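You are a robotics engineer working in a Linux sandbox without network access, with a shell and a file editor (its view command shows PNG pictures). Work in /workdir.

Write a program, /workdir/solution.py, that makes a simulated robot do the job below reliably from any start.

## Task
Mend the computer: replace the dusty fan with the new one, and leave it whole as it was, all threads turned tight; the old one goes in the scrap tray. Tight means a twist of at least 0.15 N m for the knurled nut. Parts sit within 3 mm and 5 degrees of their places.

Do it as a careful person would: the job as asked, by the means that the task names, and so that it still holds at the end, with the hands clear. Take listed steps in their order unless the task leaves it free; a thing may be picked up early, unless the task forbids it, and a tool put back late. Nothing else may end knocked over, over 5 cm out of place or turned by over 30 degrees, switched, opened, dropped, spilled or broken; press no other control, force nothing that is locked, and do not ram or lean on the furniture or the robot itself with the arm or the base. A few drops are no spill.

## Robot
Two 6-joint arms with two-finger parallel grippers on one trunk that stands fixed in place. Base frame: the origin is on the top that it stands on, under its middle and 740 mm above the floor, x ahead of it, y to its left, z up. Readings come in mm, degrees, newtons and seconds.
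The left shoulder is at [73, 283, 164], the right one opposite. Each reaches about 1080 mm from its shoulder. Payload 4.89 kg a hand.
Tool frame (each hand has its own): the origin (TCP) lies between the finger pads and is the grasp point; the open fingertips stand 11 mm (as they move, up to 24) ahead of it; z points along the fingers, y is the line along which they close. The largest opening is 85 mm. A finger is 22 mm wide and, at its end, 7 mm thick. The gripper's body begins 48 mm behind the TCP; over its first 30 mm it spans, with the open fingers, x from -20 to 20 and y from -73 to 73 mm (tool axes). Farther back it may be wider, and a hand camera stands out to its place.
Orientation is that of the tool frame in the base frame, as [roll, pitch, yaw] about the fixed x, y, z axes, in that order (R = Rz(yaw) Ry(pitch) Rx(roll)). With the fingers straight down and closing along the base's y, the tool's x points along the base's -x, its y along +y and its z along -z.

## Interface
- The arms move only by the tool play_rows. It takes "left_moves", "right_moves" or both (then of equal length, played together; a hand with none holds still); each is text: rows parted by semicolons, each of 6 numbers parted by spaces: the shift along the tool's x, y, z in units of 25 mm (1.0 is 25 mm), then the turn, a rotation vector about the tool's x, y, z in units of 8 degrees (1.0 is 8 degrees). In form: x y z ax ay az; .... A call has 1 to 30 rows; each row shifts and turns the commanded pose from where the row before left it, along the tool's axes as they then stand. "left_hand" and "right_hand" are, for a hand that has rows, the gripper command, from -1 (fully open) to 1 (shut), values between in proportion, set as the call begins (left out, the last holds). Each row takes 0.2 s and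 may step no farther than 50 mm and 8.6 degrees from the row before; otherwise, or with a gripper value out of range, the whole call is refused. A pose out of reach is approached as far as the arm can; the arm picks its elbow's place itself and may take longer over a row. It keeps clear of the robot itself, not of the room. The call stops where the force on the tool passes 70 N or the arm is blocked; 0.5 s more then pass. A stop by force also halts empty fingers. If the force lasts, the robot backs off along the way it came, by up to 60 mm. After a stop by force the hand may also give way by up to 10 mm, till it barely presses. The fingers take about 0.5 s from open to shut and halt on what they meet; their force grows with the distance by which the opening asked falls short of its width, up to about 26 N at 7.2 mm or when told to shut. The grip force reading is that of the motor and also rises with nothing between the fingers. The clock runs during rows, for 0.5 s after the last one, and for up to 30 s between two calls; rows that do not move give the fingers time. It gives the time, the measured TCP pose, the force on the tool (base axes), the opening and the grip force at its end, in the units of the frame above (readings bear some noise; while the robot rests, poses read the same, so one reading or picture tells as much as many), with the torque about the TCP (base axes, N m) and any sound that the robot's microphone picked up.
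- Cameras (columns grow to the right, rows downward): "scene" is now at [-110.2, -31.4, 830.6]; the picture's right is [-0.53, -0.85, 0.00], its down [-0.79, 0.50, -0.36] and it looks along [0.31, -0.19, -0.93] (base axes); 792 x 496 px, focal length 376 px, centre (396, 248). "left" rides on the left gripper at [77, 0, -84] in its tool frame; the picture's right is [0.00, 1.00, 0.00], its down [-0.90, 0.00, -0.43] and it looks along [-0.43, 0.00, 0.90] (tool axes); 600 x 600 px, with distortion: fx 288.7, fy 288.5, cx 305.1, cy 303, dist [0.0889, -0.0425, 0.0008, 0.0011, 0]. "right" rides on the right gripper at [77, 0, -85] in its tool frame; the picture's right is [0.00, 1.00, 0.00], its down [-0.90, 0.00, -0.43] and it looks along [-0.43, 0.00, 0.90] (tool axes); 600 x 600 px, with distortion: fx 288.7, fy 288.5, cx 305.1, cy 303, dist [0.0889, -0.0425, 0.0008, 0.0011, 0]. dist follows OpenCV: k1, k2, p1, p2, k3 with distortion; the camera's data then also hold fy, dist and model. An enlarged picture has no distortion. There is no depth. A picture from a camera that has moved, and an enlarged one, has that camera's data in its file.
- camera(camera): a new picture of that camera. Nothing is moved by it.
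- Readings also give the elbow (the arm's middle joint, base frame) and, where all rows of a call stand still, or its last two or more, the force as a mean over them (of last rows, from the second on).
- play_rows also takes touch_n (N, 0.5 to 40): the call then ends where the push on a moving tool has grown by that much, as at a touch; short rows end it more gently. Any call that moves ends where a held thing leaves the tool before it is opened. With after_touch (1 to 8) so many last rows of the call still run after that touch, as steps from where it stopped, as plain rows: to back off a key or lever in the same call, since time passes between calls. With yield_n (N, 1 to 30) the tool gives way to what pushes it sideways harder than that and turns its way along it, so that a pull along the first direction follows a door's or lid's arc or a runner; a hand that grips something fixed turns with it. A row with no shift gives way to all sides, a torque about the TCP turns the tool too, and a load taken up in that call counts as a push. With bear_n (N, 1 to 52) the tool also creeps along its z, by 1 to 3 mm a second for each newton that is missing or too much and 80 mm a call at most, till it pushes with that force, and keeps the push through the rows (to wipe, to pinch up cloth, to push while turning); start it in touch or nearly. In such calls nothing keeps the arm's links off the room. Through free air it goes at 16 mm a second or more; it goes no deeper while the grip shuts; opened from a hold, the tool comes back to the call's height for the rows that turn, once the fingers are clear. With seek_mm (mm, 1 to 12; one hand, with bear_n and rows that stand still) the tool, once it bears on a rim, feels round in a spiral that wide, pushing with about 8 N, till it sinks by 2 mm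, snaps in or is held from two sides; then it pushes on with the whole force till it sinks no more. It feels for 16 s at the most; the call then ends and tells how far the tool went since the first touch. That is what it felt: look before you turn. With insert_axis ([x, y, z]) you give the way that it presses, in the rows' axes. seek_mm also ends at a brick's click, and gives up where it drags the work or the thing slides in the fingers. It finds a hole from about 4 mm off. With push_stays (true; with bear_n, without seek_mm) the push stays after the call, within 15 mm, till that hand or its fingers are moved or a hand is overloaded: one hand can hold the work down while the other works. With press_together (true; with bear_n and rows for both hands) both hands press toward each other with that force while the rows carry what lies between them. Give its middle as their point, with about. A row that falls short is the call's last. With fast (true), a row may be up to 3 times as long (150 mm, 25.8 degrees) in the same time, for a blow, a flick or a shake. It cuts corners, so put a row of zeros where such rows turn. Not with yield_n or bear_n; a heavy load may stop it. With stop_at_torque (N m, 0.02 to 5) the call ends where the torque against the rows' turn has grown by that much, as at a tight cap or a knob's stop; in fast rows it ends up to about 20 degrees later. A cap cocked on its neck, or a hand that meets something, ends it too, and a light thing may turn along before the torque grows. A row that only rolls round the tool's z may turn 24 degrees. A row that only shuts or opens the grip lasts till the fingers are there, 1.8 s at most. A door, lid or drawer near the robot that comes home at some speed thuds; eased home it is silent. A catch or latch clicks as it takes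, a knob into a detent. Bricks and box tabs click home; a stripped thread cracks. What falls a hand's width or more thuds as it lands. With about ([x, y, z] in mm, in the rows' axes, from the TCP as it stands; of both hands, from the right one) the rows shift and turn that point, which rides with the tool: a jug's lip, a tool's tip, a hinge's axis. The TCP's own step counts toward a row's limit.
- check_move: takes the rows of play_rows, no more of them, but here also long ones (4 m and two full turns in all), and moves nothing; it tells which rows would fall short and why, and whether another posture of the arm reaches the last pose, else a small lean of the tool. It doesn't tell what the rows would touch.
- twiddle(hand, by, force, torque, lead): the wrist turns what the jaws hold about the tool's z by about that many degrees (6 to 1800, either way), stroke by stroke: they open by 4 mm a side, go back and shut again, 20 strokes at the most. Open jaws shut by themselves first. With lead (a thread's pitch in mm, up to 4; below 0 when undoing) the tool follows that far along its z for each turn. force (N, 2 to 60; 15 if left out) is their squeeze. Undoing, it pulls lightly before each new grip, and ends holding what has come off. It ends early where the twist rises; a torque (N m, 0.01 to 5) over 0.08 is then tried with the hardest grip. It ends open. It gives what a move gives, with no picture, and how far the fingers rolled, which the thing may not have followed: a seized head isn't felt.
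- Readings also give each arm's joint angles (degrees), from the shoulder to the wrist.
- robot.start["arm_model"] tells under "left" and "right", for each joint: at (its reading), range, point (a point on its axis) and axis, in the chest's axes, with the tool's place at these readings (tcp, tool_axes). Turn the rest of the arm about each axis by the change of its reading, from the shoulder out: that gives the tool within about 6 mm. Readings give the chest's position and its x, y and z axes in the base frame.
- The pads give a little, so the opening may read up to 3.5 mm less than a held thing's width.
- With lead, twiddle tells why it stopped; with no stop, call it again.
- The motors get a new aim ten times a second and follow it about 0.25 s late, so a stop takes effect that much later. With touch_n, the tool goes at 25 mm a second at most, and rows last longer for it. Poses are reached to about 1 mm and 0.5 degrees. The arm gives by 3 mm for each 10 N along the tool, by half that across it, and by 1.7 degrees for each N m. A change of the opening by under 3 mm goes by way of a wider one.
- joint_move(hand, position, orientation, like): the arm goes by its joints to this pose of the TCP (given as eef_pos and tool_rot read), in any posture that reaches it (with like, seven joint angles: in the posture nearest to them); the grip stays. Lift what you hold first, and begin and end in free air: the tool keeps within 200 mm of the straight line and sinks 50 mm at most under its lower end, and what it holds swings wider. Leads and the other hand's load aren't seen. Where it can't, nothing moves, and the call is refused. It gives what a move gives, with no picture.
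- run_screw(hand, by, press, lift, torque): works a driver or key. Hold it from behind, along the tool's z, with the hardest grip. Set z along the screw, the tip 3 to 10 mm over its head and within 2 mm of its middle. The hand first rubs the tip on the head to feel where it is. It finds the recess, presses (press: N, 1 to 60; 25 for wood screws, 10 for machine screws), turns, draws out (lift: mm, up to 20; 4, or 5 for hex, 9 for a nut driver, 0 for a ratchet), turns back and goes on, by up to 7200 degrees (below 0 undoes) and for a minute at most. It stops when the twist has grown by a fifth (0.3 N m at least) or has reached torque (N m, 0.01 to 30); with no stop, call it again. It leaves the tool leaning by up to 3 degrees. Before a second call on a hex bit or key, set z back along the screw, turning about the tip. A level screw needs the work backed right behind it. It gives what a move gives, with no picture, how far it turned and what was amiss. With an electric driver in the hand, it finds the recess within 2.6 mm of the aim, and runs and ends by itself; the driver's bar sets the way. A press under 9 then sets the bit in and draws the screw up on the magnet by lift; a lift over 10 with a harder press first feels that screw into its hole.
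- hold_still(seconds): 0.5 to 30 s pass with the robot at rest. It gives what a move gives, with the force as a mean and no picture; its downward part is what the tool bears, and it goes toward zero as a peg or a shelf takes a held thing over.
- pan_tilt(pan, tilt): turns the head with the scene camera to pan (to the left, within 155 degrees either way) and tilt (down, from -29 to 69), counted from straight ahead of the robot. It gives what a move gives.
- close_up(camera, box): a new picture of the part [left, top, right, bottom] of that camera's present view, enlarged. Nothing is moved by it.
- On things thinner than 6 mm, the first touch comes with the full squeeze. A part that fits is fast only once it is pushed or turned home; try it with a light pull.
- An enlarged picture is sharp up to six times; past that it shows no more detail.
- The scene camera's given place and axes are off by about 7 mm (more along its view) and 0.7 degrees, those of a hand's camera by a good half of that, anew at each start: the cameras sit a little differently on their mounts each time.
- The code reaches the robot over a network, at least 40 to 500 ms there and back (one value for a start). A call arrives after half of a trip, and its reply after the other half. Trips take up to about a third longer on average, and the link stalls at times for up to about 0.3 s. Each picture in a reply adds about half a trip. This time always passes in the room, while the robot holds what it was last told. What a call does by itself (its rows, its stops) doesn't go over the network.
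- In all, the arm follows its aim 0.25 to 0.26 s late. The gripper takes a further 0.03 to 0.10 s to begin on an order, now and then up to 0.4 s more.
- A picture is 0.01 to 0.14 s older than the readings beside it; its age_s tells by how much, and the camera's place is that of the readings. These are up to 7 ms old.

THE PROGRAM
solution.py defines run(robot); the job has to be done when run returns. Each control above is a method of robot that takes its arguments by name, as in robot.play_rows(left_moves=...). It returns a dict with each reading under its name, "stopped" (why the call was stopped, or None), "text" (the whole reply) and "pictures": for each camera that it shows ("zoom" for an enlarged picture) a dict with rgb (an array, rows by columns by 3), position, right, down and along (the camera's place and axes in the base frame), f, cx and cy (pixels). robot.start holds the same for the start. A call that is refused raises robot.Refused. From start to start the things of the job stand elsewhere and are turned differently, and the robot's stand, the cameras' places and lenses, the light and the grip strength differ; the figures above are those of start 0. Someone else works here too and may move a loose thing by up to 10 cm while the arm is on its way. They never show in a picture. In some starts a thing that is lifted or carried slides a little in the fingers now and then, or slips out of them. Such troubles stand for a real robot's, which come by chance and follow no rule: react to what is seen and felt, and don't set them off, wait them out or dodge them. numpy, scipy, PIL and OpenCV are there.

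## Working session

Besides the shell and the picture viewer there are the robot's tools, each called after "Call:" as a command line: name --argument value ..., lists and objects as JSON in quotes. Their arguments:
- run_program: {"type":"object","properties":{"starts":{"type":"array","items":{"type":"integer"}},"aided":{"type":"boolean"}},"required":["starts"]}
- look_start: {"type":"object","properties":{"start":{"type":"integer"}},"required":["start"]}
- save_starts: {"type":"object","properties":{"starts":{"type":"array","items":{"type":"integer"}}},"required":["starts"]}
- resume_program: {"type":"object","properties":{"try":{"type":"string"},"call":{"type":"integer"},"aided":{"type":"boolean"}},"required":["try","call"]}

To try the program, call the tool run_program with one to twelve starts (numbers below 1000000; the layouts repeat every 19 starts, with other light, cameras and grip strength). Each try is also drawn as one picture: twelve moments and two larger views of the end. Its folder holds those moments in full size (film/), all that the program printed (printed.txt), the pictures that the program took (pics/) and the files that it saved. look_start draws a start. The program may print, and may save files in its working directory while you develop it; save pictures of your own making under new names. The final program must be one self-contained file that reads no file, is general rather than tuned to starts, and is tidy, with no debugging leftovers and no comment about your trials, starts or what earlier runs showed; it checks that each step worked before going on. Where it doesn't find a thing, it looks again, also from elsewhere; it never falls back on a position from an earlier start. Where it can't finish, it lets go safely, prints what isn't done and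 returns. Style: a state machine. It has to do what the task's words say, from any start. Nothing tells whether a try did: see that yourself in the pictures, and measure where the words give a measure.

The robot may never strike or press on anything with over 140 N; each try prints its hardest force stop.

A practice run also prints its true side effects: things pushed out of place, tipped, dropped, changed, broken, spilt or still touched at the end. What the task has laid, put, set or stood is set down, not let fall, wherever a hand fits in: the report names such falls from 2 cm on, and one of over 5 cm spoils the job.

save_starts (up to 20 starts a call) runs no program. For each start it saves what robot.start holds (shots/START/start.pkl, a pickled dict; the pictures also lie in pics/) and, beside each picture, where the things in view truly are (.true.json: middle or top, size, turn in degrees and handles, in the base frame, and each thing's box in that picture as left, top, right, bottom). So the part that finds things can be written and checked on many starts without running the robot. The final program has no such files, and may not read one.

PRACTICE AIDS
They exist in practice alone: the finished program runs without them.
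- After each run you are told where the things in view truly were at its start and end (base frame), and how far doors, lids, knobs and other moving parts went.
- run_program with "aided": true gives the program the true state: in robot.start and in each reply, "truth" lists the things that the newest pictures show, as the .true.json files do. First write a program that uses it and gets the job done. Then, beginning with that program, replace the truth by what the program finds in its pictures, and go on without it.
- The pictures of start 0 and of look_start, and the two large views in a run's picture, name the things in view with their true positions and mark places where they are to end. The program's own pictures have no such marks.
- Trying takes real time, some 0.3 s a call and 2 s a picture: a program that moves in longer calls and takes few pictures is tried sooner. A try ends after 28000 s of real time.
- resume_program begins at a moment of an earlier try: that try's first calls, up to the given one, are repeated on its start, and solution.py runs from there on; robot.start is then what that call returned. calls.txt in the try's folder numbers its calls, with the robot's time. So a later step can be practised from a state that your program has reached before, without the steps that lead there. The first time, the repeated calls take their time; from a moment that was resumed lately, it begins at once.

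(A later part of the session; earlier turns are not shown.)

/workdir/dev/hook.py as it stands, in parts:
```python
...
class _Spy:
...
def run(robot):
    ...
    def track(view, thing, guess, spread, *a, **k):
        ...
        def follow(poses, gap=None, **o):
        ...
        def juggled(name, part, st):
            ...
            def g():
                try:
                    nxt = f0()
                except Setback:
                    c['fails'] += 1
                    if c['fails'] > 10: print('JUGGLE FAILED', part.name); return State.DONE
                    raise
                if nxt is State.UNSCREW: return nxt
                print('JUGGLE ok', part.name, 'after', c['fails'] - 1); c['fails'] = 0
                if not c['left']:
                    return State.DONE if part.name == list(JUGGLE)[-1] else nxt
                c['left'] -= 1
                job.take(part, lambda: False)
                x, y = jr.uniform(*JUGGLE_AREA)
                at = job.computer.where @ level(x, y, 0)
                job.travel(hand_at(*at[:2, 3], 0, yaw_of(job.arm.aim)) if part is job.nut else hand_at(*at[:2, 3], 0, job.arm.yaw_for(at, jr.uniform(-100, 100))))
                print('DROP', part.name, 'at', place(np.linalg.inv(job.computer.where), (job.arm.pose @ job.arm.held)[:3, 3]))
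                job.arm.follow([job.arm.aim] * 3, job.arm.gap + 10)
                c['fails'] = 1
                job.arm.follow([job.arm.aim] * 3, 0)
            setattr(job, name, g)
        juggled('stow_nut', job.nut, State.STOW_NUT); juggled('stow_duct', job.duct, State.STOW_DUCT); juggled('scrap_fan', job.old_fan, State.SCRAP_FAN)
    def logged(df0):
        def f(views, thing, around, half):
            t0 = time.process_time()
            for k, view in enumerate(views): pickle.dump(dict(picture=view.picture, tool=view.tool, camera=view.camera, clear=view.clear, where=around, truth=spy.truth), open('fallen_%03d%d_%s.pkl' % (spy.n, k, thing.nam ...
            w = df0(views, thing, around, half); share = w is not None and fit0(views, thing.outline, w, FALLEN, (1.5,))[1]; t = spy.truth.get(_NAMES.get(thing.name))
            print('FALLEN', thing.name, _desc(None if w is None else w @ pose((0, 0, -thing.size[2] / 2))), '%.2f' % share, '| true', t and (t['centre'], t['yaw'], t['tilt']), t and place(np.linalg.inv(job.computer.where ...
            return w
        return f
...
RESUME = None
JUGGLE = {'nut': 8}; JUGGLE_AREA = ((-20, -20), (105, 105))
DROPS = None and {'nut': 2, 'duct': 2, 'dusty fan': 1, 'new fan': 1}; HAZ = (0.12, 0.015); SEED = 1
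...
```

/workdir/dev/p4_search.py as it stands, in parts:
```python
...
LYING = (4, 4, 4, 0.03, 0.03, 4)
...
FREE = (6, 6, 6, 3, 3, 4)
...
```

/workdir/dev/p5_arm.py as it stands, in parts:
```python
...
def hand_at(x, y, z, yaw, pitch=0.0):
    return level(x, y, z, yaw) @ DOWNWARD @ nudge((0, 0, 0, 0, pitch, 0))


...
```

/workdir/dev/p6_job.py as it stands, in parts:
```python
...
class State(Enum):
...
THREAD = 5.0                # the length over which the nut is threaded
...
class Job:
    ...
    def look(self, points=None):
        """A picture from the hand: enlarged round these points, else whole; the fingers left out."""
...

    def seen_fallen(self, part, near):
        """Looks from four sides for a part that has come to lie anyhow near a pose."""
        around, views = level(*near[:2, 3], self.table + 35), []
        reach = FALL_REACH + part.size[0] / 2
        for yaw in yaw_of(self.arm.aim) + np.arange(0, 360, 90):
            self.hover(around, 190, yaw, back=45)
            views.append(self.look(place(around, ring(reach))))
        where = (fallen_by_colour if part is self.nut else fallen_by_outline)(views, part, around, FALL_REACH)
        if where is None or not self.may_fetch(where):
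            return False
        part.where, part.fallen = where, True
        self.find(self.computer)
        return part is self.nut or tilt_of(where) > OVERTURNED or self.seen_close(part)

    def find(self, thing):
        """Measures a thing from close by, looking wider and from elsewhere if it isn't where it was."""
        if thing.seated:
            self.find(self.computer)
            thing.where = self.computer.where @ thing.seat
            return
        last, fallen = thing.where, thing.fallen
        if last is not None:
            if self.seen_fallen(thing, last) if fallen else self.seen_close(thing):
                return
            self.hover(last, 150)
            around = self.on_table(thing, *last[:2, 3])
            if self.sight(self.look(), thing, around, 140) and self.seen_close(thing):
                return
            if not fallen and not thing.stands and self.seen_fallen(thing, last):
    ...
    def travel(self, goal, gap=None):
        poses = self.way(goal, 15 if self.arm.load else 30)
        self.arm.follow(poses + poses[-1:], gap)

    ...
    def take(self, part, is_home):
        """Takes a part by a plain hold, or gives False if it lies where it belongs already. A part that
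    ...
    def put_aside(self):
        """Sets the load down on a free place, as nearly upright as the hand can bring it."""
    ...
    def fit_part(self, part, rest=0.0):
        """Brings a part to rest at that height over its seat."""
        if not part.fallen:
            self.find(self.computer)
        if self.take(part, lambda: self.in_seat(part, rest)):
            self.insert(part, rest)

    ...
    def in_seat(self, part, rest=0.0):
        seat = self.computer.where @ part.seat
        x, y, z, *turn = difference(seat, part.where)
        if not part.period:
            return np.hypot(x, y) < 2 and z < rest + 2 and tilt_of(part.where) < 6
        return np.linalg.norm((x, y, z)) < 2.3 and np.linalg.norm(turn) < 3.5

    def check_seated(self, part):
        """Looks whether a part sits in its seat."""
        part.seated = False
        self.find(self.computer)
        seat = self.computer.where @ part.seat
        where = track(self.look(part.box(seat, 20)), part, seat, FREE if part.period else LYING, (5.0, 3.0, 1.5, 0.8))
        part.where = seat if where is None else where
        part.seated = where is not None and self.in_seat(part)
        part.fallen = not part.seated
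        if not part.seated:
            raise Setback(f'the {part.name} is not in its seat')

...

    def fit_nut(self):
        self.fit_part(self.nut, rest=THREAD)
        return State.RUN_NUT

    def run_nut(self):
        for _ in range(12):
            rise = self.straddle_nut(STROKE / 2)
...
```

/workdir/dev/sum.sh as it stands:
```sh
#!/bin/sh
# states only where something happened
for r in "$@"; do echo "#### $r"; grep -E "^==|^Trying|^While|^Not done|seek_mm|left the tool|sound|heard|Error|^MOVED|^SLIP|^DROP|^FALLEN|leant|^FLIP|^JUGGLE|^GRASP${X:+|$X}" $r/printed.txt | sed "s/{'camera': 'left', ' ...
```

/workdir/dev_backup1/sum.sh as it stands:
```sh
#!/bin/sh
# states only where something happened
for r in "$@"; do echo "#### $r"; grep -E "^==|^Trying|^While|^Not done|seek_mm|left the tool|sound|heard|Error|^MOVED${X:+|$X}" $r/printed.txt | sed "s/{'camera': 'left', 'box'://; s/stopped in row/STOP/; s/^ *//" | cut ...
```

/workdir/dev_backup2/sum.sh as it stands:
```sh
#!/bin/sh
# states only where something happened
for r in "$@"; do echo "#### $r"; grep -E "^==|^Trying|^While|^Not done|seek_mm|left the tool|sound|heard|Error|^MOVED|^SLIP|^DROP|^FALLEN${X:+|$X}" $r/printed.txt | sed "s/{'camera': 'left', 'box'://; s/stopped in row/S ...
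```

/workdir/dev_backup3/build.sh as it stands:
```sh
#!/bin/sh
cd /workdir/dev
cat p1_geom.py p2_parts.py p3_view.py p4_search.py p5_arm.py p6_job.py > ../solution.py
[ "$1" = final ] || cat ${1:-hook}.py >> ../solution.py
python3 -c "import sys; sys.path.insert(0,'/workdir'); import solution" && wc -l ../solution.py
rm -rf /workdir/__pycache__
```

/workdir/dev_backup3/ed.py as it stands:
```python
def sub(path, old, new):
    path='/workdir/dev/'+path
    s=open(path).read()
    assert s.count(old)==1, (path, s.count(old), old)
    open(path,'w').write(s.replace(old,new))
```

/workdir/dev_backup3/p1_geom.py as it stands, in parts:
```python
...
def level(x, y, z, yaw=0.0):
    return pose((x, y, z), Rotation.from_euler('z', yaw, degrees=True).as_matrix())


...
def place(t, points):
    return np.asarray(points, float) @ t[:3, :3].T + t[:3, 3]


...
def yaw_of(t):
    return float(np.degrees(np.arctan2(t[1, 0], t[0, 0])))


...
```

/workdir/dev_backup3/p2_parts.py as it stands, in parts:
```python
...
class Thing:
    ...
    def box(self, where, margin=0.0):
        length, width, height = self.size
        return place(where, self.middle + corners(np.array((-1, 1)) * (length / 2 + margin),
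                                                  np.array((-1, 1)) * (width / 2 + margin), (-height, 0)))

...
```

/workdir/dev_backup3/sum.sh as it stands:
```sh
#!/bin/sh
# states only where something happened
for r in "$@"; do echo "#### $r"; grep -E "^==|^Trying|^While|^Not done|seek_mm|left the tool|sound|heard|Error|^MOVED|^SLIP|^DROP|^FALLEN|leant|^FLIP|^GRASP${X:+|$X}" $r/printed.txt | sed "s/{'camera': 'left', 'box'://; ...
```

View /workdir/runs/033_start102/film.png

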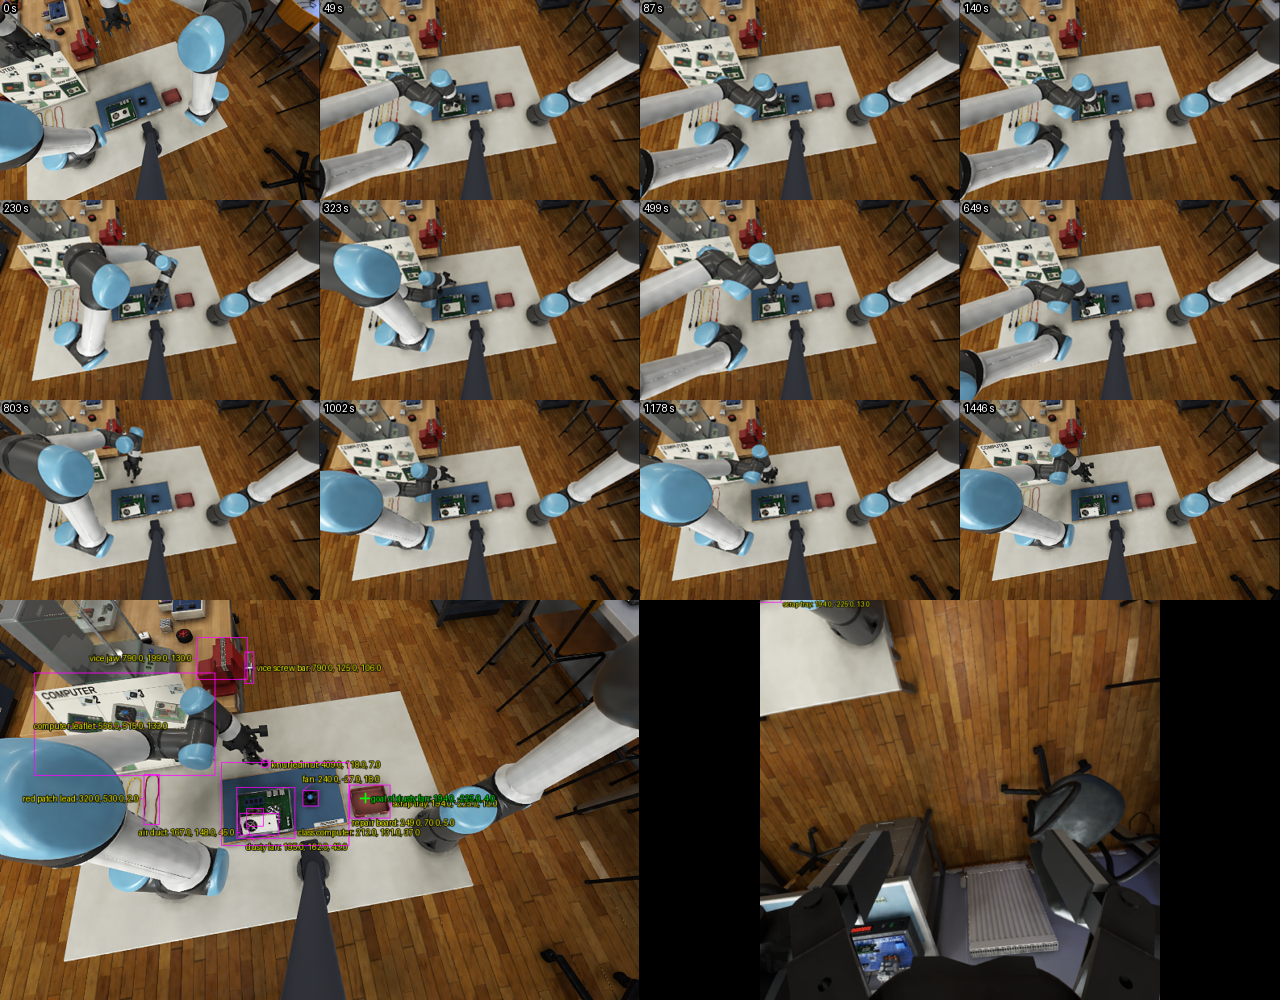

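```bash
cd /workdir; cp -r dev dev_backup4; cd dev; python3 - <<'E'
from ed import sub
sub('p6_job.py','''        if thing.seated:
            self.find(self.computer)
            thing.where = self.computer.where @ thing.seat
            return
        last''','''        if thing.seated and self.seen_seated(thing):
            return
        last''')
sub('p6_job.py','''    def check_seated(self, part):
        """Looks whether a part sits in its seat."""
        part.seated = False
        self.find(self.computer)
        seat = self.computer.where @ part.seat
        where = track(self.look(part.box(seat, 20)), part, seat, FREE if part.period else LYING, (5.0, 3.0, 1.5, 0.8))
        part.where = seat if where is None else where
        part.seated = where is not None and self.in_seat(part)
        part.fallen = not part.seated
        if not part.seated:
            raise''','''    def check_seated(self, part):
        if not self.seen_seated(part):
            raise''')
sub('p6_job.py','''    def seen_fallen(self, part, near):''','''    def seen_seated(self, part):
        self.find(self.computer)
        seat = self.computer.where @ part.seat
        view = self.look(part.box(seat, 20))
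        part.where = track(view, part, seat, FREE if part.period else LYING, (5.0, 3.0, 1.5, 0.8))
        part.seated = part.where is not None and self.in_seat(part)
        part.where, part.fallen = seat, not part.seated
        return part.seated

    def seen_fallen(self, part, near):''')
sub('p6_job.py','''    def fit_nut(self):
        self.fit_part(self.nut, rest=THREAD)
''','''    def fit_nut(self):
        if self.nut.fallen and self.take(self.nut, lambda: self.in_seat(self.nut, THREAD)):
            self.put_aside()
            return State.FIT_DUCT   # fetching the nut may have lifted the duct
        self.fit_part(self.nut, rest=THREAD)
''')
sub('hook.py','''                job.arm.follow([job.arm.aim] * 3, 0)
            setattr''','''                job.arm.follow([job.arm.aim] * 3, 0)
                return st
            setattr''')
E
grep -n "fallen" p6_job.py | cut -c1-140
```

```text
95:        if not thing.fallen:
135:            if part.fallen and thing.stands:
149:        part.where, part.fallen = seat, not part.seated
152:    def seen_fallen(self, part, near):
159:        where = (fallen_by_colour if part is self.nut else fallen_by_outline)(views, part, around, FALL_REACH)
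162:        part.where, part.fallen = where, True
170:        last, fallen = thing.where, thing.fallen
172:            if self.seen_fallen(thing, last) if fallen else self.seen_close(thing):
178:            if not fallen and not thing.stands and self.seen_fallen(thing, last):
190:        if fallen:
192:                if self.seen_fallen(thing, level(x, y, 0) @ last):
384:                if not part.fallen:     # a fallen part may lie half hidden, and is felt for
387:        depth, touch = 5 + fingertips(gap) - part.box(np.linalg.inv(grasp))[:, 2].min(), 3 if part.fallen else 6
402:        guarded = part.seated or part.fallen
406:            part.fallen = True
467:                if not part.fallen and not self.sight(self.look(part.box(part.where, 20)), part, part.where, 20):
474:        if not part.fallen:
560:            self.nut.where, self.nut.seated, self.nut.fallen = seat, False, True
562:        self.nut.where, self.nut.fallen = where, False
706:        if self.nut.fallen and self.take(self.nut, lambda: self.in_seat(self.nut, THREAD)):
```

```bash
cd /workdir/dev; python3 - <<'E'
from ed import sub
sub('p6_job.py','''        if self.nut.fallen and self.take(self.nut, lambda: self.in_seat(self.nut, THREAD)):
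            self.put_aside()
            return State.FIT_DUCT   # fetching the nut may have lifted the duct
        self.fit_part(self.nut, rest=THREAD)
''','''        if not self.nut.fallen:
            self.fit_part(self.nut, rest=THREAD)
        elif self.take(self.nut, lambda: self.in_seat(self.nut, THREAD)):
            self.put_aside()
            return State.FIT_DUCT   # fetching the nut may have lifted the duct
''')
sub('hook.py','''    def logged(df0):''','''    if BESIDE:
        br = np.random.default_rng(int(abs(robot.start['pictures']['scene']['position'][0]) * 1000) + SEED)
        def beside(name, count):
            f0, c = getattr(job, name), [count]
            def g(*a):
                if job.arm.load is job.nut and c[0] and not job.nut.fallen:
                    c[0] -= 1
                    at = job.computer.where @ level(br.uniform(15, 40), br.uniform(31, 35), 0)
                    job.travel(hand_at(*at[:2, 3], 0, yaw_of(job.arm.aim)))
                    print('DROP nut at', place(np.linalg.inv(job.computer.where), (job.arm.pose @ job.arm.held)[:3, 3]))
                    job.arm.follow([job.arm.aim] * 3, job.arm.gap + 10)
                    job.arm.follow([job.arm.aim] * 3, 0)
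                return f0(*a)
            setattr(job, name, g)
        beside('put_aside', 1); beside('insert', 2)
    def logged(df0):''')
sub('hook.py',"JUGGLE = {'nut': 8}","BESIDE = True\nJUGGLE = None and {'nut': 8}")
E
./build.sh
```

```text
1770 ../solution.py
```

Call:
run_program --starts '[102,104,106,108,111,113]' --aided true

```text
start 102: the program ran to its end; ended at 1282 s after 811 calls; force stops 0; side effects: none; picture: runs/034_start102/film.png
truly, at the start (base frame, mm): fan middle [240.0, -27.0, 18.0], turned -9.0 degrees; air duct middle [196.0, 132.0, 46.0], turned -90.0 degrees; knurled nut middle [196.0, 100.0, 60.0], turned -90.0 degrees; dusty fan middle [196.0, 160.0, 43.0], turned -90.0 degrees; scrap tray top [194.0, -225.0, 4.0], turned -91.0 degrees; computer leaflet middle [556.0, 515.0, 133.0], turned -90.0 degrees; vice screw bar middle [790.0, 125.0, 106.0], turned to 0.0 degrees (shut 0.0, open 200.0); vice jaw middle [790.0, 199.0, 130.0], slid to -0.0 (shut 0.0, open 80.0); red patch lead middle [320.0, 530.0, 2.0]
truly, at the end (base frame, mm): fan middle [195.0, 161.0, 43.0], turned -92.0 degrees; air duct middle [194.0, 133.0, 46.0], turned -92.0 degrees; knurled nut middle [193.0, 101.0, 60.0], turned 155.0 degrees; dusty fan middle [195.0, -226.0, 12.0], turned -151.0 degrees; scrap tray top [194.0, -225.0, 4.0], turned -91.0 degrees; computer leaflet middle [556.0, 515.0, 133.0], turned -90.0 degrees; red patch lead middle [320.0, 530.0, 2.0]; yellow patch lead middle [320.0, 594.0, 2.0]
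truly, parts that move: vice screw bar turns from 0 (shut) to 200 (open) degrees: 0 at the start, 0 to 0 on the way, 0 at the end; vice jaw slides from 0 (shut) to 80 (open) mm: -0 at the start, -0 to -0 on the way, -0 at the end

start 104: the program ran to its end; ended at 1351 s after 802 calls; force stops 0; side effects: none; picture: runs/034_start104/film.png
truly, at the start (base frame, mm): fan middle [246.0, -76.0, 18.0], turned 154.0 degrees; air duct middle [246.0, 132.0, 46.0], turned -90.0 degrees; knurled nut middle [246.0, 100.0, 60.0], turned -90.0 degrees; dusty fan middle [246.0, 160.0, 43.0], turned -90.0 degrees; scrap tray top [266.0, -231.0, 4.0], turned -90.0 degrees; computer leaflet middle [606.0, 515.0, 133.0], turned -90.0 degrees; balance pan middle [920.0, 622.0, 153.0], turned 0.0 degrees; vice jaw middle [840.0, 200.0, 130.0], slid to -0.0 (shut 0.0, open 80.0); lab balance tare button middle [980.0, 501.0, 121.0], slid to -0.0 (shut 0.0, open 2.0); red patch lead middle [370.0, 530.0, 2.0]; lab balance side door middle [1021.0, 620.0, 252.0], slid to 0.0 (shut 0.0, open 108.0); scrap tray middle [266.0, -231.0, 13.0], turned -90.0 degrees; repair board middle [299.0, 70.0, 5.0], turned -90.0 degrees; yellow patch lead middle [370.0, 594.0, 2.0]; vice screw bar middle [840.0, 125.0, 106.0], turned to 0.0 degrees (shut 0.0, open 200.0)
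truly, at the end (base frame, mm): fan middle [246.0, 157.0, 43.0], turned -94.0 degrees; air duct middle [244.0, 129.0, 46.0], turned -95.0 degrees; knurled nut middle [241.0, 98.0, 60.0], turned -146.0 degrees; dusty fan middle [267.0, -231.0, 12.0], turned -151.0 degrees; scrap tray top [266.0, -231.0, 4.0], turned -90.0 degrees; computer leaflet middle [606.0, 515.0, 133.0], turned -90.0 degrees; red patch lead middle [370.0, 530.0, 2.0]; yellow patch lead middle [370.0, 594.0, 2.0]
truly, parts that move: vice jaw slides from 0 (shut) to 80 (open) mm: -0 at the start, -0 to -0 on the way, -0 at the end; lab balance tare button slides from 0 (shut) to 2 (open) mm: -0 at the start, -0 to -0 on the way, -0 at the end; lab balance side door slides from 0 (shut) to 108 (open) mm: 0 at the start, 0 to 0 on the way, 0 at the end; vice screw bar turns from 0 (shut) to 200 (open) degrees: 0 at the start, 0 to 0 on the way, 0 at the end

start 106: the program ran to its end; ended at 1701 s after 988 calls; force stops 0; side effects: none; picture: runs/034_start106/film.png
truly, at the start (base frame, mm): fan middle [278.0, -78.0, 18.0], turned -85.0 degrees; air duct middle [196.0, 132.0, 46.0], turned -90.0 degrees; knurled nut middle [196.0, 100.0, 60.0], turned -90.0 degrees; dusty fan middle [196.0, 160.0, 43.0], turned -90.0 degrees; scrap tray top [152.0, -229.0, 4.0], turned -83.0 degrees; computer leaflet middle [556.0, 515.0, 133.0], turned -90.0 degrees; vice jaw middle [790.0, 199.0, 130.0], slid to -0.0 (shut 0.0, open 80.0); vice screw bar middle [790.0, 125.0, 106.0], turned to 0.0 degrees (shut 0.0, open 200.0); balance pan middle [870.0, 621.0, 153.0], turned 0.0 degrees; lab balance tare button middle [930.0, 501.0, 121.0], slid to -0.0 (shut 0.0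, open 2.0); red patch lead middle [320.0, 530.0, 2.0]; lab balance side door middle [972.0, 620.0, 252.0], slid to 0.0 (shut 0.0, open 108.0); yellow patch lead middle [320.0, 594.0, 2.0]
truly, at the end (base frame, mm): fan middle [194.0, 162.0, 43.0], turned -92.0 degrees; air duct middle [194.0, 134.0, 46.0], turned -92.0 degrees; knurled nut middle [193.0, 102.0, 60.0], turned 45.0 degrees; dusty fan middle [143.0, -231.0, 12.0], turned -143.0 degrees; scrap tray top [152.0, -229.0, 4.0], turned -83.0 degrees; computer leaflet middle [556.0, 515.0, 133.0], turned -90.0 degrees; red patch lead middle [320.0, 530.0, 2.0]; yellow patch lead middle [320.0, 594.0, 2.0]
truly, parts that move: vice jaw slides from 0 (shut) to 80 (open) mm: -0 at the start, -0 to -0 on the way, -0 at the end; vice screw bar turns from 0 (shut) to 200 (open) degrees: 0 at the start, 0 to 0 on the way, 0 at the end; lab balance tare button slides from 0 (shut) to 2 (open) mm: -0 at the start, -0 to -0 on the way, -0 at the end; lab balance side door slides from 0 (shut) to 108 (open) mm: 0 at the start, 0 to 0 on the way, 0 at the end

start 108: the program ran to its end; ended at 1723 s after 909 calls; force stops 0; side effects: none; picture: runs/034_start108/film.png
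truly, at the start (base frame, mm): fan middle [113.0, -72.0, 18.0], turned 62.0 degrees; air duct middle [146.0, 132.0, 46.0], turned -90.0 degrees; knurled nut middle [146.0, 100.0, 60.0], turned -90.0 degrees; dusty fan middle [146.0, 160.0, 43.0], turned -90.0 degrees; scrap tray top [134.0, -227.0, 4.0], turned -97.0 degrees; computer leaflet middle [500.0, 514.0, 133.0], turned -91.0 degrees; vice screw bar middle [740.0, 125.0, 106.0], turned to 0.0 degrees (shut 0.0, open 200.0); balance pan middle [820.0, 621.0, 153.0], turned 0.0 degrees; vice jaw middle [740.0, 199.0, 130.0], slid to -0.0 (shut 0.0, open 80.0); red patch lead middle [270.0, 530.0, 2.0]; yellow patch lead middle [270.0, 594.0, 2.0]; lab balance tare button middle [880.0, 501.0, 121.0], slid to -0.0 (shut 0.0, open 2.0)
truly, at the end (base frame, mm): fan middle [180.0, 158.0, 43.0], turned -91.0 degrees; air duct middle [151.0, 131.0, 45.0], turned -92.0 degrees; knurled nut middle [372.0, 129.0, 7.0], turned -18.0 degrees; dusty fan middle [134.0, -228.0, 12.0], turned -157.0 degrees; scrap tray top [134.0, -227.0, 4.0], turned -97.0 degrees; computer leaflet middle [500.0, 514.0, 133.0], turned -91.0 degrees; red patch lead middle [270.0, 530.0, 2.0]
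truly, parts that move: vice screw bar turns from 0 (shut) to 200 (open) degrees: 0 at the start, 0 to 0 on the way, 0 at the end; vice jaw slides from 0 (shut) to 80 (open) mm: -0 at the start, -0 to -0 on the way, -0 at the end; lab balance tare button slides from 0 (shut) to 2 (open) mm: -0 at the start, -0 to -0 on the way, -0 at the end

start 111: the program ran to its end; ended at 1671 s after 853 calls; force stops 0; side effects: none; picture: runs/034_start111/film.png
truly, at the start (base frame, mm): fan middle [156.0, -7.0, 18.0], turned 144.0 degrees; air duct middle [196.0, 132.0, 46.0], turned -90.0 degrees; knurled nut middle [196.0, 100.0, 60.0], turned -90.0 degrees; dusty fan middle [196.0, 160.0, 43.0], turned -90.0 degrees; scrap tray top [192.0, -232.0, 4.0], turned -93.0 degrees; computer leaflet middle [556.0, 515.0, 133.0], turned -90.0 degrees; balance pan middle [870.0, 621.0, 153.0], turned 0.0 degrees; lab balance tare button middle [930.0, 501.0, 121.0], slid to -0.0 (shut 0.0, open 2.0); vice screw bar middle [790.0, 125.0, 106.0], turned to 0.0 degrees (shut 0.0, open 200.0); vice jaw middle [790.0, 199.0, 130.0], slid to -0.0 (shut 0.0, open 80.0); lab balance side door middle [972.0, 620.0, 252.0], slid to 0.0 (shut 0.0, open 108.0); red patch lead middle [320.0, 530.0, 2.0]; yellow patch lead middle [320.0, 594.0, 2.0]; black patch lead middle [320.0, 658.0, 2.0]
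truly, at the end (base frame, mm): fan middle [194.0, 160.0, 43.0], turned -91.0 degrees; air duct middle [193.0, 135.0, 54.0], turned -93.0 degrees; knurled nut middle [386.0, 135.0, 7.0], turned 155.0 degrees; dusty fan middle [190.0, -232.0, 12.0], turned -153.0 degrees; scrap tray top [192.0, -232.0, 4.0], turned -93.0 degrees; computer leaflet middle [556.0, 515.0, 133.0], turned -90.0 degrees; red patch lead middle [320.0, 530.0, 2.0]; yellow patch lead middle [320.0, 594.0, 2.0]
truly, parts that move: lab balance tare button slides from 0 (shut) to 2 (open) mm: -0 at the start, -0 to -0 on the way, -0 at the end; vice screw bar turns from 0 (shut) to 200 (open) degrees: 0 at the start, 0 to 0 on the way, 0 at the end; vice jaw slides from 0 (shut) to 80 (open) mm: -0 at the start, -0 to -0 on the way, -0 at the end; lab balance side door slides from 0 (shut) to 108 (open) mm: 0 at the start, 0 to 0 on the way, 0 at the end

start 113: the program ran to its end; ended at 1317 s after 722 calls; force stops 0; side effects: none; picture: runs/034_start113/film.png
truly, at the start (base frame, mm): fan middle [175.0, -98.0, 18.0], turned -97.0 degrees; air duct middle [196.0, 132.0, 46.0], turned -90.0 degrees; knurled nut middle [196.0, 100.0, 60.0], turned -90.0 degrees; dusty fan middle [196.0, 160.0, 43.0], turned -90.0 degrees; scrap tray top [191.0, -234.0, 4.0], turned -77.0 degrees; vice jaw middle [790.0, 200.0, 130.0], slid to -0.0 (shut 0.0, open 80.0); computer leaflet middle [556.0, 515.0, 133.0], turned -90.0 degrees; vice screw bar middle [790.0, 125.0, 106.0], turned to 0.0 degrees (shut 0.0, open 200.0); balance pan middle [870.0, 622.0, 153.0], turned 0.0 degrees; lab balance side door middle [971.0, 620.0, 252.0], slid to 0.0 (shut 0.0, open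 108.0)
truly, at the end (base frame, mm): fan middle [195.0, 164.0, 43.0], turned -93.0 degrees; air duct middle [193.0, 136.0, 46.0], turned -94.0 degrees; knurled nut middle [192.0, 105.0, 60.0], turned 79.0 degrees; dusty fan middle [195.0, -234.0, 12.0], turned -137.0 degrees; scrap tray top [191.0, -234.0, 4.0], turned -77.0 degrees; computer leaflet middle [556.0, 515.0, 133.0], turned -90.0 degrees; red patch lead middle [320.0, 530.0, 2.0]; yellow patch lead middle [320.0, 594.0, 2.0]
truly, parts that move: vice jaw slides from 0 (shut) to 80 (open) mm: -0 at the start, -0 to -0 on the way, -0 at the end; vice screw bar turns from 0 (shut) to 200 (open) degrees: 0 at the start, 0 to 0 on the way, 0 at the end; lab balance side door slides from 0 (shut) to 108 (open) mm: 0 at the start, 0 to 0 on the way, 0 at the end
```

```bash
cd /workdir; W=150 N=90 dev/sum.sh runs/034_start108 runs/034_start111
```

```text
#### runs/034_start108
STOW_NUT: DROP nut at [19.5 30.5 29.1]
STOW_NUT: FALLEN nut [200.6 112.5  27.2] yaw 0.1 tilt 179.2 0.87 | true ([201.0, 112.0, 28.0], 35.0, 180) [ 20.1  56.8 -24.7] 11s
STOW_NUT: GRASP nut tilt 179 turn 38 gap 32 held pitch 150 hand tilt 30 at [  6.8   5.1 -32.3] room 2.9 3s
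STOW_NUT: Trying to put the nut aside: the fingers have missed the nut.
STOW_NUT: FALLEN nut [193.7 115.7  27.1] yaw 65.4 tilt 178.5 0.93 | true ([194.0, 116.0, 28.0], 43.0, 180) [ 16.1  50.  -24.5] 13s
STOW_NUT: GRASP nut tilt 178 turn 254 gap 42 held pitch 167 hand tilt 15 at [ -1.   -3.6 -31.7] room 2.5 4s
STOW_NUT: #140 t=279 rows5 {'touch_n': 12} -> [189.5, 116.7, 63.0] [180.0, -15.0, -9.2] F[0.5, 0.8, -1.2] Tz0.01 gap 0.0 j6 -140 ['STOP 5 (left hand): the held 
STOW_NUT: FALLEN nut [198.3 113.   27.1] yaw -176.5 tilt 178.3 0.92 | true ([199.0, 113.0, 28.0], 76.0, 180) [ 16.8  55.4 -24.3] 11s
STOW_NUT: GRASP nut tilt 178 turn 0 gap 42 held pitch -167 hand tilt 15 at [  3.7   0.3 -31.7] room 2.3 4s
STOW_NUT: #160 t=334 rows18  -> [330.8, 115.7, 71.4] [173.1, -18.3, 145.9] F[-0.1, -0.5, 0.2] Tz0.00 gap 0.0 j6 -1 ['STOP 15 (left hand): the held thing left th
STOW_NUT: FALLEN nut [360.1 176.2   6.6] yaw 0.2 tilt 177.8 0.94 | true ([360.0, 176.0, 7.0], -10.0, 180) [-51.8 214.8 -45.5] 10s
STOW_NUT: GRASP nut tilt 178 turn 105 gap 42 held pitch 120 hand tilt 60 at [ -3.2  13.4 -23.7] room 3.1 3s
STOW_NUT: Trying to put the nut aside: the fingers have missed the nut.
STOW_NUT: FALLEN nut [372.5 123.2   6.1] yaw -0.9 tilt 178.2 0.96 | true ([373.0, 123.0, 7.0], 6.0, 180) [  0.7 229.4 -45.4] 11s
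STOW_NUT: GRASP nut tilt 178 turn 76 gap 42 held pitch 119 hand tilt 60 at [  3.8  13.5 -23.4] room 2.8 4s
FIT_FAN: #277 t=574 rows3 {'bear_n': 8, 'seek_mm': 4} -> [143.9, 160.4, 62.8] [-179.5, -1.0, -92.0] F[-0.8, 0.2, 1.8] Tz-0.01 gap 50.0 j6 130 ['the left tool w
FIT_NUT: FALLEN nut [373.5 129.9  12.3] yaw 56.4 tilt 88.3 0.90 | true ([373.0, 130.0, 13.0], 60.0, 90) [ -6.2 229.9 -39.7] 10s
FIT_NUT: GRASP nut tilt 88 turn 158 gap 42 held pitch 88 hand tilt 0 at [-14.4   5.8  -3.5] room 7.3 3s
FIT_NUT: FALLEN nut [361.4 137.4   6.4] yaw 2.0 tilt 1.3 0.96 | true ([361.0, 137.0, 7.0], 77.0, 0) [-12.5 217.7 -45.3] 10s
FIT_NUT: GRASP nut tilt 1 turn 153 gap 42 held pitch -0 hand tilt 1 at [ 0.  0. 14.] room 6.6 4s
FIT_NUT: FALLEN nut [399.2 108.6   6.4] yaw -0.6 tilt 178.3 0.97 | true ([399.0, 109.0, 7.0], 34.0, 180) [ 14.2 256.3 -45.5] 11s
FIT_NUT: GRASP nut tilt 178 turn 88 gap 42 held pitch 120 hand tilt 60 at [  0.8  13.7 -23.8] room 3.2 4s
FIT_NUT: FALLEN nut [379.  138.4  11.2] yaw 46.8 tilt 88.0 0.84 | true ([379.0, 139.0, 12.0], 49.0, 90) [-14.9 235.5 -40.6] 8s
FIT_NUT: GRASP nut tilt 88 turn 143 gap 42 held pitch 88 hand tilt 0 at [-12.4   9.3  -3.5] room 6.3 4s
FIT_NUT: FALLEN nut [362.8 135.    5.5] yaw -0.3 tilt 2.2 0.94 | true ([363.0, 135.0, 7.0], -19.0, 0) [-10.9 219.6 -45.7] 9s
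FIT_NUT: GRASP nut tilt 2 turn 84 gap 42 held pitch 0 hand tilt 2 at [-0.  0. 14.] room 5.0 4s
FIT_NUT: DROP nut at [17.2 33.  27. ]
FIT_NUT: FALLEN nut [177.8 114.1  33. ] yaw -1.4 tilt 62.3 0.69 | true ([178.0, 114.0, 33.0], -37.0, 68) [ 16.7  35.3 -19.7] 27s
FIT_NUT: GRASP nut tilt 62 turn 0 gap 42 held pitch -62 hand tilt 0 at [-14.7  -0.1  10.5] room 4.9 4s
FIT_NUT: FALLEN nut [365.7 128.    6.3] yaw 2.4 tilt 1.6 0.93 | true ([366.0, 128.0, 7.0], -18.0, 0) [ -3.6 222.7 -45.5] 8s
FIT_NUT: GRASP nut tilt 2 turn 147 gap 42 held pitch -0 hand tilt 2 at [ 0.  0. 14.] room 6.5 3s
FIT_DUCT: FALLEN duct [121.1 136.2  46.1] yaw -87.1 tilt 35.7 0.94 | true ([121.0, 136.0, 47.0], -87.0, 36) [ -3.3 -22.4  -5.5] 13s
FIT_DUCT: GRASP duct tilt 36 turn 180 gap 72 held pitch 0 hand tilt 28 at [ 0.2  4.2 11.6] room -1.8 2s
FIT_DUCT: Trying to fit the duct: the fingers have missed the duct.
FIT_DUCT: FALLEN duct [115.3 132.6  44.3] yaw -92.2 tilt 41.8 0.90 | true ([115.0, 133.0, 45.0], -92.0, 42) [ -0.2 -28.4  -7.7] 13s
FIT_DUCT: GRASP duct tilt 42 turn 180 gap 72 held pitch 0 hand tilt 34 at [ 0.   6.1 13.1] room -1.1 1s
FIT_DUCT: Trying to fit the duct: the fingers have missed the duct.
FIT_DUCT: FALLEN duct [118.8 131.8  44.8] yaw -91.9 tilt 41.8 0.89 | true ([119.0, 132.0, 45.0], -92.0, 42) [  0.5 -24.1  -7.7] 12s
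FIT_DUCT: GRASP duct tilt 42 turn 180 gap 72 held pitch -0 hand tilt 34 at [-14.    6.1  13.1] room -0.2 2s
FIT_DUCT: Trying to fit the duct: the fingers have missed the duct.
FIT_DUCT: FALLEN duct [123.  131.5  44.3] yaw -92.0 tilt 41.7 0.89 | true ([123.0, 131.0, 45.0], -92.0, 42) [  1.6 -23.9  -7.3] 10s
FIT_DUCT: GRASP duct tilt 42 turn 180 gap 72 held pitch 0 hand tilt 34 at [14.   6.1 13.1] room -1.0 2s
FIT_DUCT: Trying to fit the duct: the fingers have missed the duct.
FIT_DUCT: FALLEN duct [127.4 131.2  44.6] yaw -92.1 tilt 41.9 0.91 | true ([127.0, 131.0, 45.0], -92.0, 42) [  1.5 -23.9  -7.5] 12s
FIT_DUCT: GRASP duct tilt 42 turn 180 gap 72 held pitch 0 hand tilt 34 at [-14.    6.1  13.1] room -0.8 1s
FIT_DUCT: Trying to fit the duct: the fingers have missed the duct.
FIT_DUCT: FALLEN duct [131.1 131.3  44.4] yaw -92.1 tilt 41.8 0.88 | true ([131.0, 131.0, 45.0], -92.0, 42) [  1.  -24.1  -7.6] 40s
FIT_DUCT: GRASP duct tilt 42 turn 180 gap 72 held pitch -0 hand tilt 34 at [-0.   6.1 13.1] room -1.0 2s
FIT_DUCT: Trying to fit the duct: the fingers have missed the duct.
FIT_DUCT: FALLEN duct [134.9 131.6  44.7] yaw -92.3 tilt 41.8 0.89 | true ([135.0, 132.0, 45.0], -92.0, 42) [  0.2 -24.   -7.7] 10s
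FIT_DUCT: GRASP duct tilt 42 turn 180 gap 72 held pitch 0 hand tilt 34 at [14.   6.1 13.1] room -0.9 2s
FIT_DUCT: Trying to fit the duct: the fingers have missed the duct.
FIT_DUCT: FALLEN duct [138.7 130.6  44.5] yaw -91.9 tilt 41.9 0.91 | true ([139.0, 131.0, 45.0], -92.0, 42) [  1.  -23.8  -7.9] 8s
FIT_DUCT: GRASP duct tilt 42 turn 180 gap 72 held pitch -0 hand tilt 34 at [-14.    6.1  13.1] room -0.9 3s
FIT_DUCT: Trying to fit the duct: the fingers have missed the duct.
FIT_DUCT: FALLEN duct [142.8 131.4  44.5] yaw -91.9 tilt 41.8 0.91 | true ([142.0, 131.0, 45.0], -92.0, 42) [  0.6 -24.4  -7.5] 10s
FIT_DUCT: GRASP duct tilt 42 turn 180 gap 72 held pitch 0 hand tilt 34 at [ 0.   6.1 13.1] room -0.8 1s
FIT_DUCT: Trying to fit the duct: the fingers have missed the duct.
FIT_DUCT: FALLEN duct [147.6 130.7  44.6] yaw -91.8 tilt 41.8 0.89 | true ([148.0, 131.0, 45.0], -92.0, 42) [  0.6 -22.6  -7.6] 46s
FIT_DUCT: GRASP duct tilt 42 turn 180 gap 72 held pitch -0 hand tilt 34 at [-14.    6.1  13.1] room -0.6 2s
FIT_DUCT: MOVED repair board [203.0, 69.0, 5.0] [205.0, 69.0, 5.0]
FIT_DUCT: Trying to fit the duct: the fingers have missed the duct.
FIT_DUCT: Not done: fit the duct; set the nut on its stud; run the nut down; tighten the nut; look the work over.
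#### runs/034_start111
STOW_NUT: DROP nut at [19.1 31.4 26.9]
STOW_NUT: FALLEN nut [246.3  92.6  27. ] yaw -0.1 tilt 178.5 0.96 | true ([246.0, 93.0, 28.0], 19.0, 180) [ 39.6  51.8 -23.9] 12s
STOW_NUT: GRASP nut tilt 178 turn -0 gap 42 held pitch 148 hand tilt 30 at [  9.   -0.1 -27.7] room 3.9 4s
FIT_FAN: #190 t=391 rows22  -> [181.1, 100.1, 94.4] [179.8, 0.3, -137.1] F[-0.5, -0.4, -0.4] Tz-0.02 gap 0.0 j6 89 ['STOP 17 (left hand): the held thing left t
FIT_FAN: FALLEN new fan [169.   50.8  38.6] yaw 94.5 tilt 14.1 0.85 | true ([169.0, 51.0, 40.0], -176.0, 14) [ 82.6 -24.7 -11.7] 49s
FIT_FAN: GRASP new fan tilt 14 turn 270 gap 66 held pitch -0 hand tilt 14 at [ 0. -0.  9.] room 3.2 1s
FIT_DUCT: #285 t=595 rows3 {'bear_n': 8, 'seek_mm': 4} -> [193.6, 132.1, 60.3] [-179.9, 0.1, 88.9] F[0.1, 0.5, 0.5] Tz-0.03 gap 56.7 j6 -51 ['the left tool went
FIT_NUT: FALLEN nut [438.8 131.5   6.3] yaw 178.0 tilt 177.9 0.97 | true ([439.0, 131.0, 7.0], 14.0, 180) [ -1.4 244.9 -45.1] 10s
FIT_NUT: GRASP nut tilt 178 turn 293 gap 42 held pitch 121 hand tilt 60 at [  5.  -12.4 -23.9] room 3.7 3s
FIT_NUT: FALLEN nut [429.2 135.9  11.8] yaw 87.1 tilt 96.9 0.87 | true ([430.0, 136.0, 13.0], 67.0, 90) [ -6.2 235.9 -38.7] 9s
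FIT_NUT: GRASP nut tilt 97 turn 162 gap 42 held pitch 97 hand tilt 0 at [-14.6   4.8  -5.9] room 7.2 4s
FIT_NUT: FALLEN nut [417.3 136.3   6.2] yaw 4.1 tilt 1.2 0.93 | true ([417.0, 136.0, 7.0], 1.0, 0) [ -6.2 222.8 -44.9] 10s
FIT_NUT: GRASP nut tilt 1 turn 142 gap 42 held pitch -0 hand tilt 1 at [-0.  0. 14.] room 7.2 4s
FIT_NUT: DROP nut at [22.2 33.  28.9]
FIT_NUT: FALLEN nut [241.6  96.6  26.9] yaw 0.3 tilt 178.5 0.93 | true ([241.0, 97.0, 28.0], 84.0, 180) [ 35.   47.1 -24.1] 9s
FIT_NUT: GRASP nut tilt 179 turn 184 gap 42 held pitch -149 hand tilt 30 at [  8.9   0.7 -27.7] room 3.5 3s
FIT_NUT: FALLEN nut [442.5 132.9   6.5] yaw -1.1 tilt 178.7 0.97 | true ([443.0, 133.0, 7.0], 89.0, 180) [ -3.4 248.9 -44.8] 10s
FIT_NUT: GRASP nut tilt 179 turn 76 gap 42 held pitch 119 hand tilt 60 at [  3.6  13.4 -23.4] room 4.2 3s
FIT_NUT: FALLEN nut [426.6 132.6  11.1] yaw 55.1 tilt 88.0 0.85 | true ([427.0, 133.0, 12.0], 59.0, 90) [ -2.9 232.9 -39.8] 8s
FIT_NUT: GRASP nut tilt 88 turn 142 gap 42 held pitch 88 hand tilt 0 at [-12.2   9.5  -3.5] room 6.9 3s
FIT_NUT: FALLEN nut [419.6 136.4   6. ] yaw -0.7 tilt 3.2 0.92 | true ([420.0, 136.0, 7.0], -14.0, 0) [ -6.2 225.7 -44.7] 9s
FIT_NUT: GRASP nut tilt 3 turn 46 gap 42 held pitch -0 hand tilt 3 at [-0. -0. 14.] room 5.9 4s
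FIT_NUT: DROP nut at [28.9 32.4 31.9]
FIT_NUT: FALLEN nut [249.2 111.9  27.1] yaw -0.0 tilt 178.8 0.94 | true ([249.0, 112.0, 28.0], -161.0, 180) [ 20.   55.1 -23.8] 9s
FIT_NUT: GRASP nut tilt 179 turn 11 gap 42 held pitch 149 hand tilt 30 at [  8.7   1.6 -32. ] room 2.0 4s
FIT_NUT: Trying to set the nut on its stud: the fingers have missed the nut.
FIT_NUT: FALLEN nut [245.7 114.4  27.1] yaw -0.1 tilt 178.7 0.94 | true ([246.0, 114.0, 28.0], -162.0, 180) [ 18.1  52.3 -23.9] 10s
FIT_NUT: GRASP nut tilt 179 turn 181 gap 42 held pitch 151 hand tilt 30 at [ -7.7  -0.1 -32.2] room 3.9 4s
FIT_NUT: #580 t=1325 rows30  -> [261.8, 116.2, 76.3] [168.2, -24.0, 35.1] F[0.6, 0.0, -1.0] Tz-0.01 gap 0.2 j6 -101 ['STOP 11 (left hand): the held thing left 
FIT_NUT: FALLEN nut [230.9 106.5  30.2] yaw -4.3 tilt 40.7 0.83 | true ([231.0, 107.0, 31.0], 6.0, 43) [ 25.1  36.9 -20.9] 7s
FIT_NUT: GRASP nut tilt 41 turn 0 gap 42 held pitch 40 hand tilt 0 at [-8.2 -3.8 15.2] room 5.0 6s
FIT_NUT: FALLEN nut [386.4 134.6   6.3] yaw 177.3 tilt 178.5 0.97 | true ([386.0, 135.0, 7.0], 155.0, 180) [ -4.6 192.  -45. ] 8s
FIT_NUT: GRASP nut tilt 179 turn 257 gap 42 held pitch 120 hand tilt 60 at [ -3.4 -13.3 -23.7] room 3.9 3s
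FIT_NUT: Trying to set the nut on its stud: the fingers find no room beside the nut.
FIT_NUT: FALLEN nut [386.4 134.6   6.1] yaw -60.0 tilt 178.3 0.96 | true ([386.0, 135.0, 7.0], 155.0, 180) [ -4.8 191.8 -44.7] 8s
FIT_NUT: GRASP nut tilt 178 turn 106 gap 42 held pitch 137 hand tilt 45 at [ -3.   10.4 -26.6] room 4.3 3s
FIT_NUT: Trying to set the nut on its stud: the fingers find no room beside the nut.
FIT_NUT: FALLEN nut [386.4 134.6   6.4] yaw -0.0 tilt 178.6 0.97 | true ([386.0, 135.0, 7.0], 155.0, 180) [ -4.7 192.  -44.7] 8s
FIT_NUT: GRASP nut tilt 179 turn 118 gap 42 held pitch 136 hand tilt 45 at [ -5.  10. -27.] room 4.5 3s
FIT_NUT: Trying to set the nut on its stud: the fingers find no room beside the nut.
FIT_NUT: FALLEN nut [386.3 134.7   6.7] yaw -1.6 tilt 178.7 0.97 | true ([386.0, 135.0, 7.0], 155.0, 180) [ -4.7 192.  -45.1] 9s
FIT_NUT: GRASP nut tilt 179 turn 217 gap 42 held pitch 151 hand tilt 30 at [ -6.3  -5.1 -28.4] room 5.1 2s
FIT_NUT: Trying to set the nut on its stud: the fingers find no room beside the nut.
FIT_NUT: FALLEN nut [386.2 134.7   6.2] yaw -0.1 tilt 179.1 0.99 | true ([386.0, 135.0, 7.0], 155.0, 180) [ -4.6 192.2 -44.8] 9s
FIT_NUT: GRASP nut tilt 179 turn 303 gap 42 held pitch -151 hand tilt 30 at [ -1.5   2.4 -28.2] room 2.4 3s
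FIT_NUT: Trying to set the nut on its stud: the fingers find no room beside the nut.
FIT_NUT: Not done: set the nut on its stud; run the nut down; tighten the nut; look the work over.
```

```bash
cd /workdir; W=130 N=90 dev/sum.sh runs/034_start102 runs/034_start104 runs/034_start106 runs/034_start113 | grep -v "GRASP nut\|FALLEN nut"
```

```text
#### runs/034_start102
STOW_NUT: DROP nut at [40.  30.9 31.8]
STOW_NUT: Trying to put the nut aside: the fingers find no room beside the nut.
FIT_NUT: DROP nut at [21.4 32.3 29. ]
FIT_NUT: DROP nut at [23.1 31.8 28.8]
FIT_NUT: Trying to set the nut on its stud: the fingers find no room beside the nut.
#### runs/034_start104
STOW_NUT: DROP nut at [22.3 35.9 28.6]
STOW_NUT: Trying to put the nut aside: the fingers find no room beside the nut.
STOW_NUT: Trying to put the nut aside: the fingers have missed the nut.
FIT_NUT: DROP nut at [38.1 31.1 31.6]
FIT_NUT: Trying to set the nut on its stud: the fingers find no room beside the nut.
FIT_NUT: DROP nut at [30.8 33.3 28.1]
FIT_NUT: Trying to set the nut on its stud: the fingers find no room beside the nut.
#### runs/034_start106
STOW_NUT: DROP nut at [18.6 30.9 29. ]
STOW_NUT: Trying to put the nut aside: the fingers find no room beside the nut.
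STOW_NUT: #127 t=266 rows3 {'left_hand': 1.0} -> [260.6, 110.8, 57.9] [-179.7, 30.4, -13.0] F[0.8, 0.4, 1.7] Tz0.00 gap 0.2 j6 -165 ['STOP 3
STOW_NUT: Trying to put the nut aside: STOP 3 (left hand): the held thing left the tool; the commanded pose is now the measured one.
STOW_NUT: Trying to put the nut aside: the fingers have missed the nut.
SCRAP_FAN: #236 t=496 rows29  -> [164.0, -94.7, 57.4] [-180.0, -0.1, 53.9] F[-0.1, -0.6, -1.0] Tz0.01 gap 0.1 j6 -62 ['STOP 21 (left hand): t
SCRAP_FAN: FALLEN dusty fan [172.2 -28.2  18.5] yaw -117.9 tilt 0.2 0.97 | true ([172.0, -28.0, 18.0], -117.0, 0) [162.6 -18.2 -35.7] 14s
SCRAP_FAN: GRASP dusty fan tilt 0 turn 0 gap 66 held pitch -0 hand tilt 0 at [0. 0. 9.] room 17.1 1s
FIT_DUCT: #315 t=642 rows28  -> [360.5, -4.2, 56.9] [-180.0, 0.0, -91.7] F[-0.2, 0.0, -0.5] Tz0.00 gap 0.0 j6 128 ['STOP 14 (left hand): the
FIT_DUCT: FALLEN duct [395.2 -30.5  13. ] yaw -90.3 tilt 10.6 0.86 | true ([395.0, -31.0, 12.0], -90.0, 11) [159.4 204.8 -41.7] 49s
FIT_DUCT: GRASP duct tilt 11 turn 180 gap 72 held pitch 0 hand tilt 11 at [-0.  -0.2  9.3] room 5.1 2s
FIT_NUT: DROP nut at [17.6 34.2 28.6]
FIT_DUCT: FALLEN duct [194.1 134.4  55.2] yaw -92.1 tilt 9.1 0.96 | true ([194.0, 134.0, 54.0], -92.0, 9) [ 0.2 -1.2  0.1] 12s
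FIT_DUCT: GRASP duct tilt 9 turn 180 gap 72 held pitch 0 hand tilt 9 at [0.  0.  8.5] room 25.0 1s
FIT_NUT: DROP nut at [39.4 33.1 30.3]
FIT_NUT: Trying to set the nut on its stud: the fingers find no room beside the nut.
#### runs/034_start113
STOW_NUT: DROP nut at [15.3 34.  27.6]
STOW_DUCT: FALLEN duct [192.3 137.4  55.8] yaw -94.1 tilt 9.7 0.97 | true ([192.0, 138.0, 55.0], -94.0, 10) [-2.2 -2.2  1.3] 13s
STOW_DUCT: GRASP duct tilt 10 turn 180 gap 72 held pitch 0 hand tilt 10 at [0.  0.  8.5] room 11.4 2s
FIT_DUCT: Trying to fit the duct: the duct has moved.
FIT_NUT: DROP nut at [36.9 31.9 27.7]
FIT_NUT: Trying to set the nut on its stud: the fingers find no room beside the nut.
FIT_NUT: Trying to set the nut on its stud: the fingers find no room beside the nut.
FIT_NUT: DROP nut at [35.2 30.9 29.4]
```

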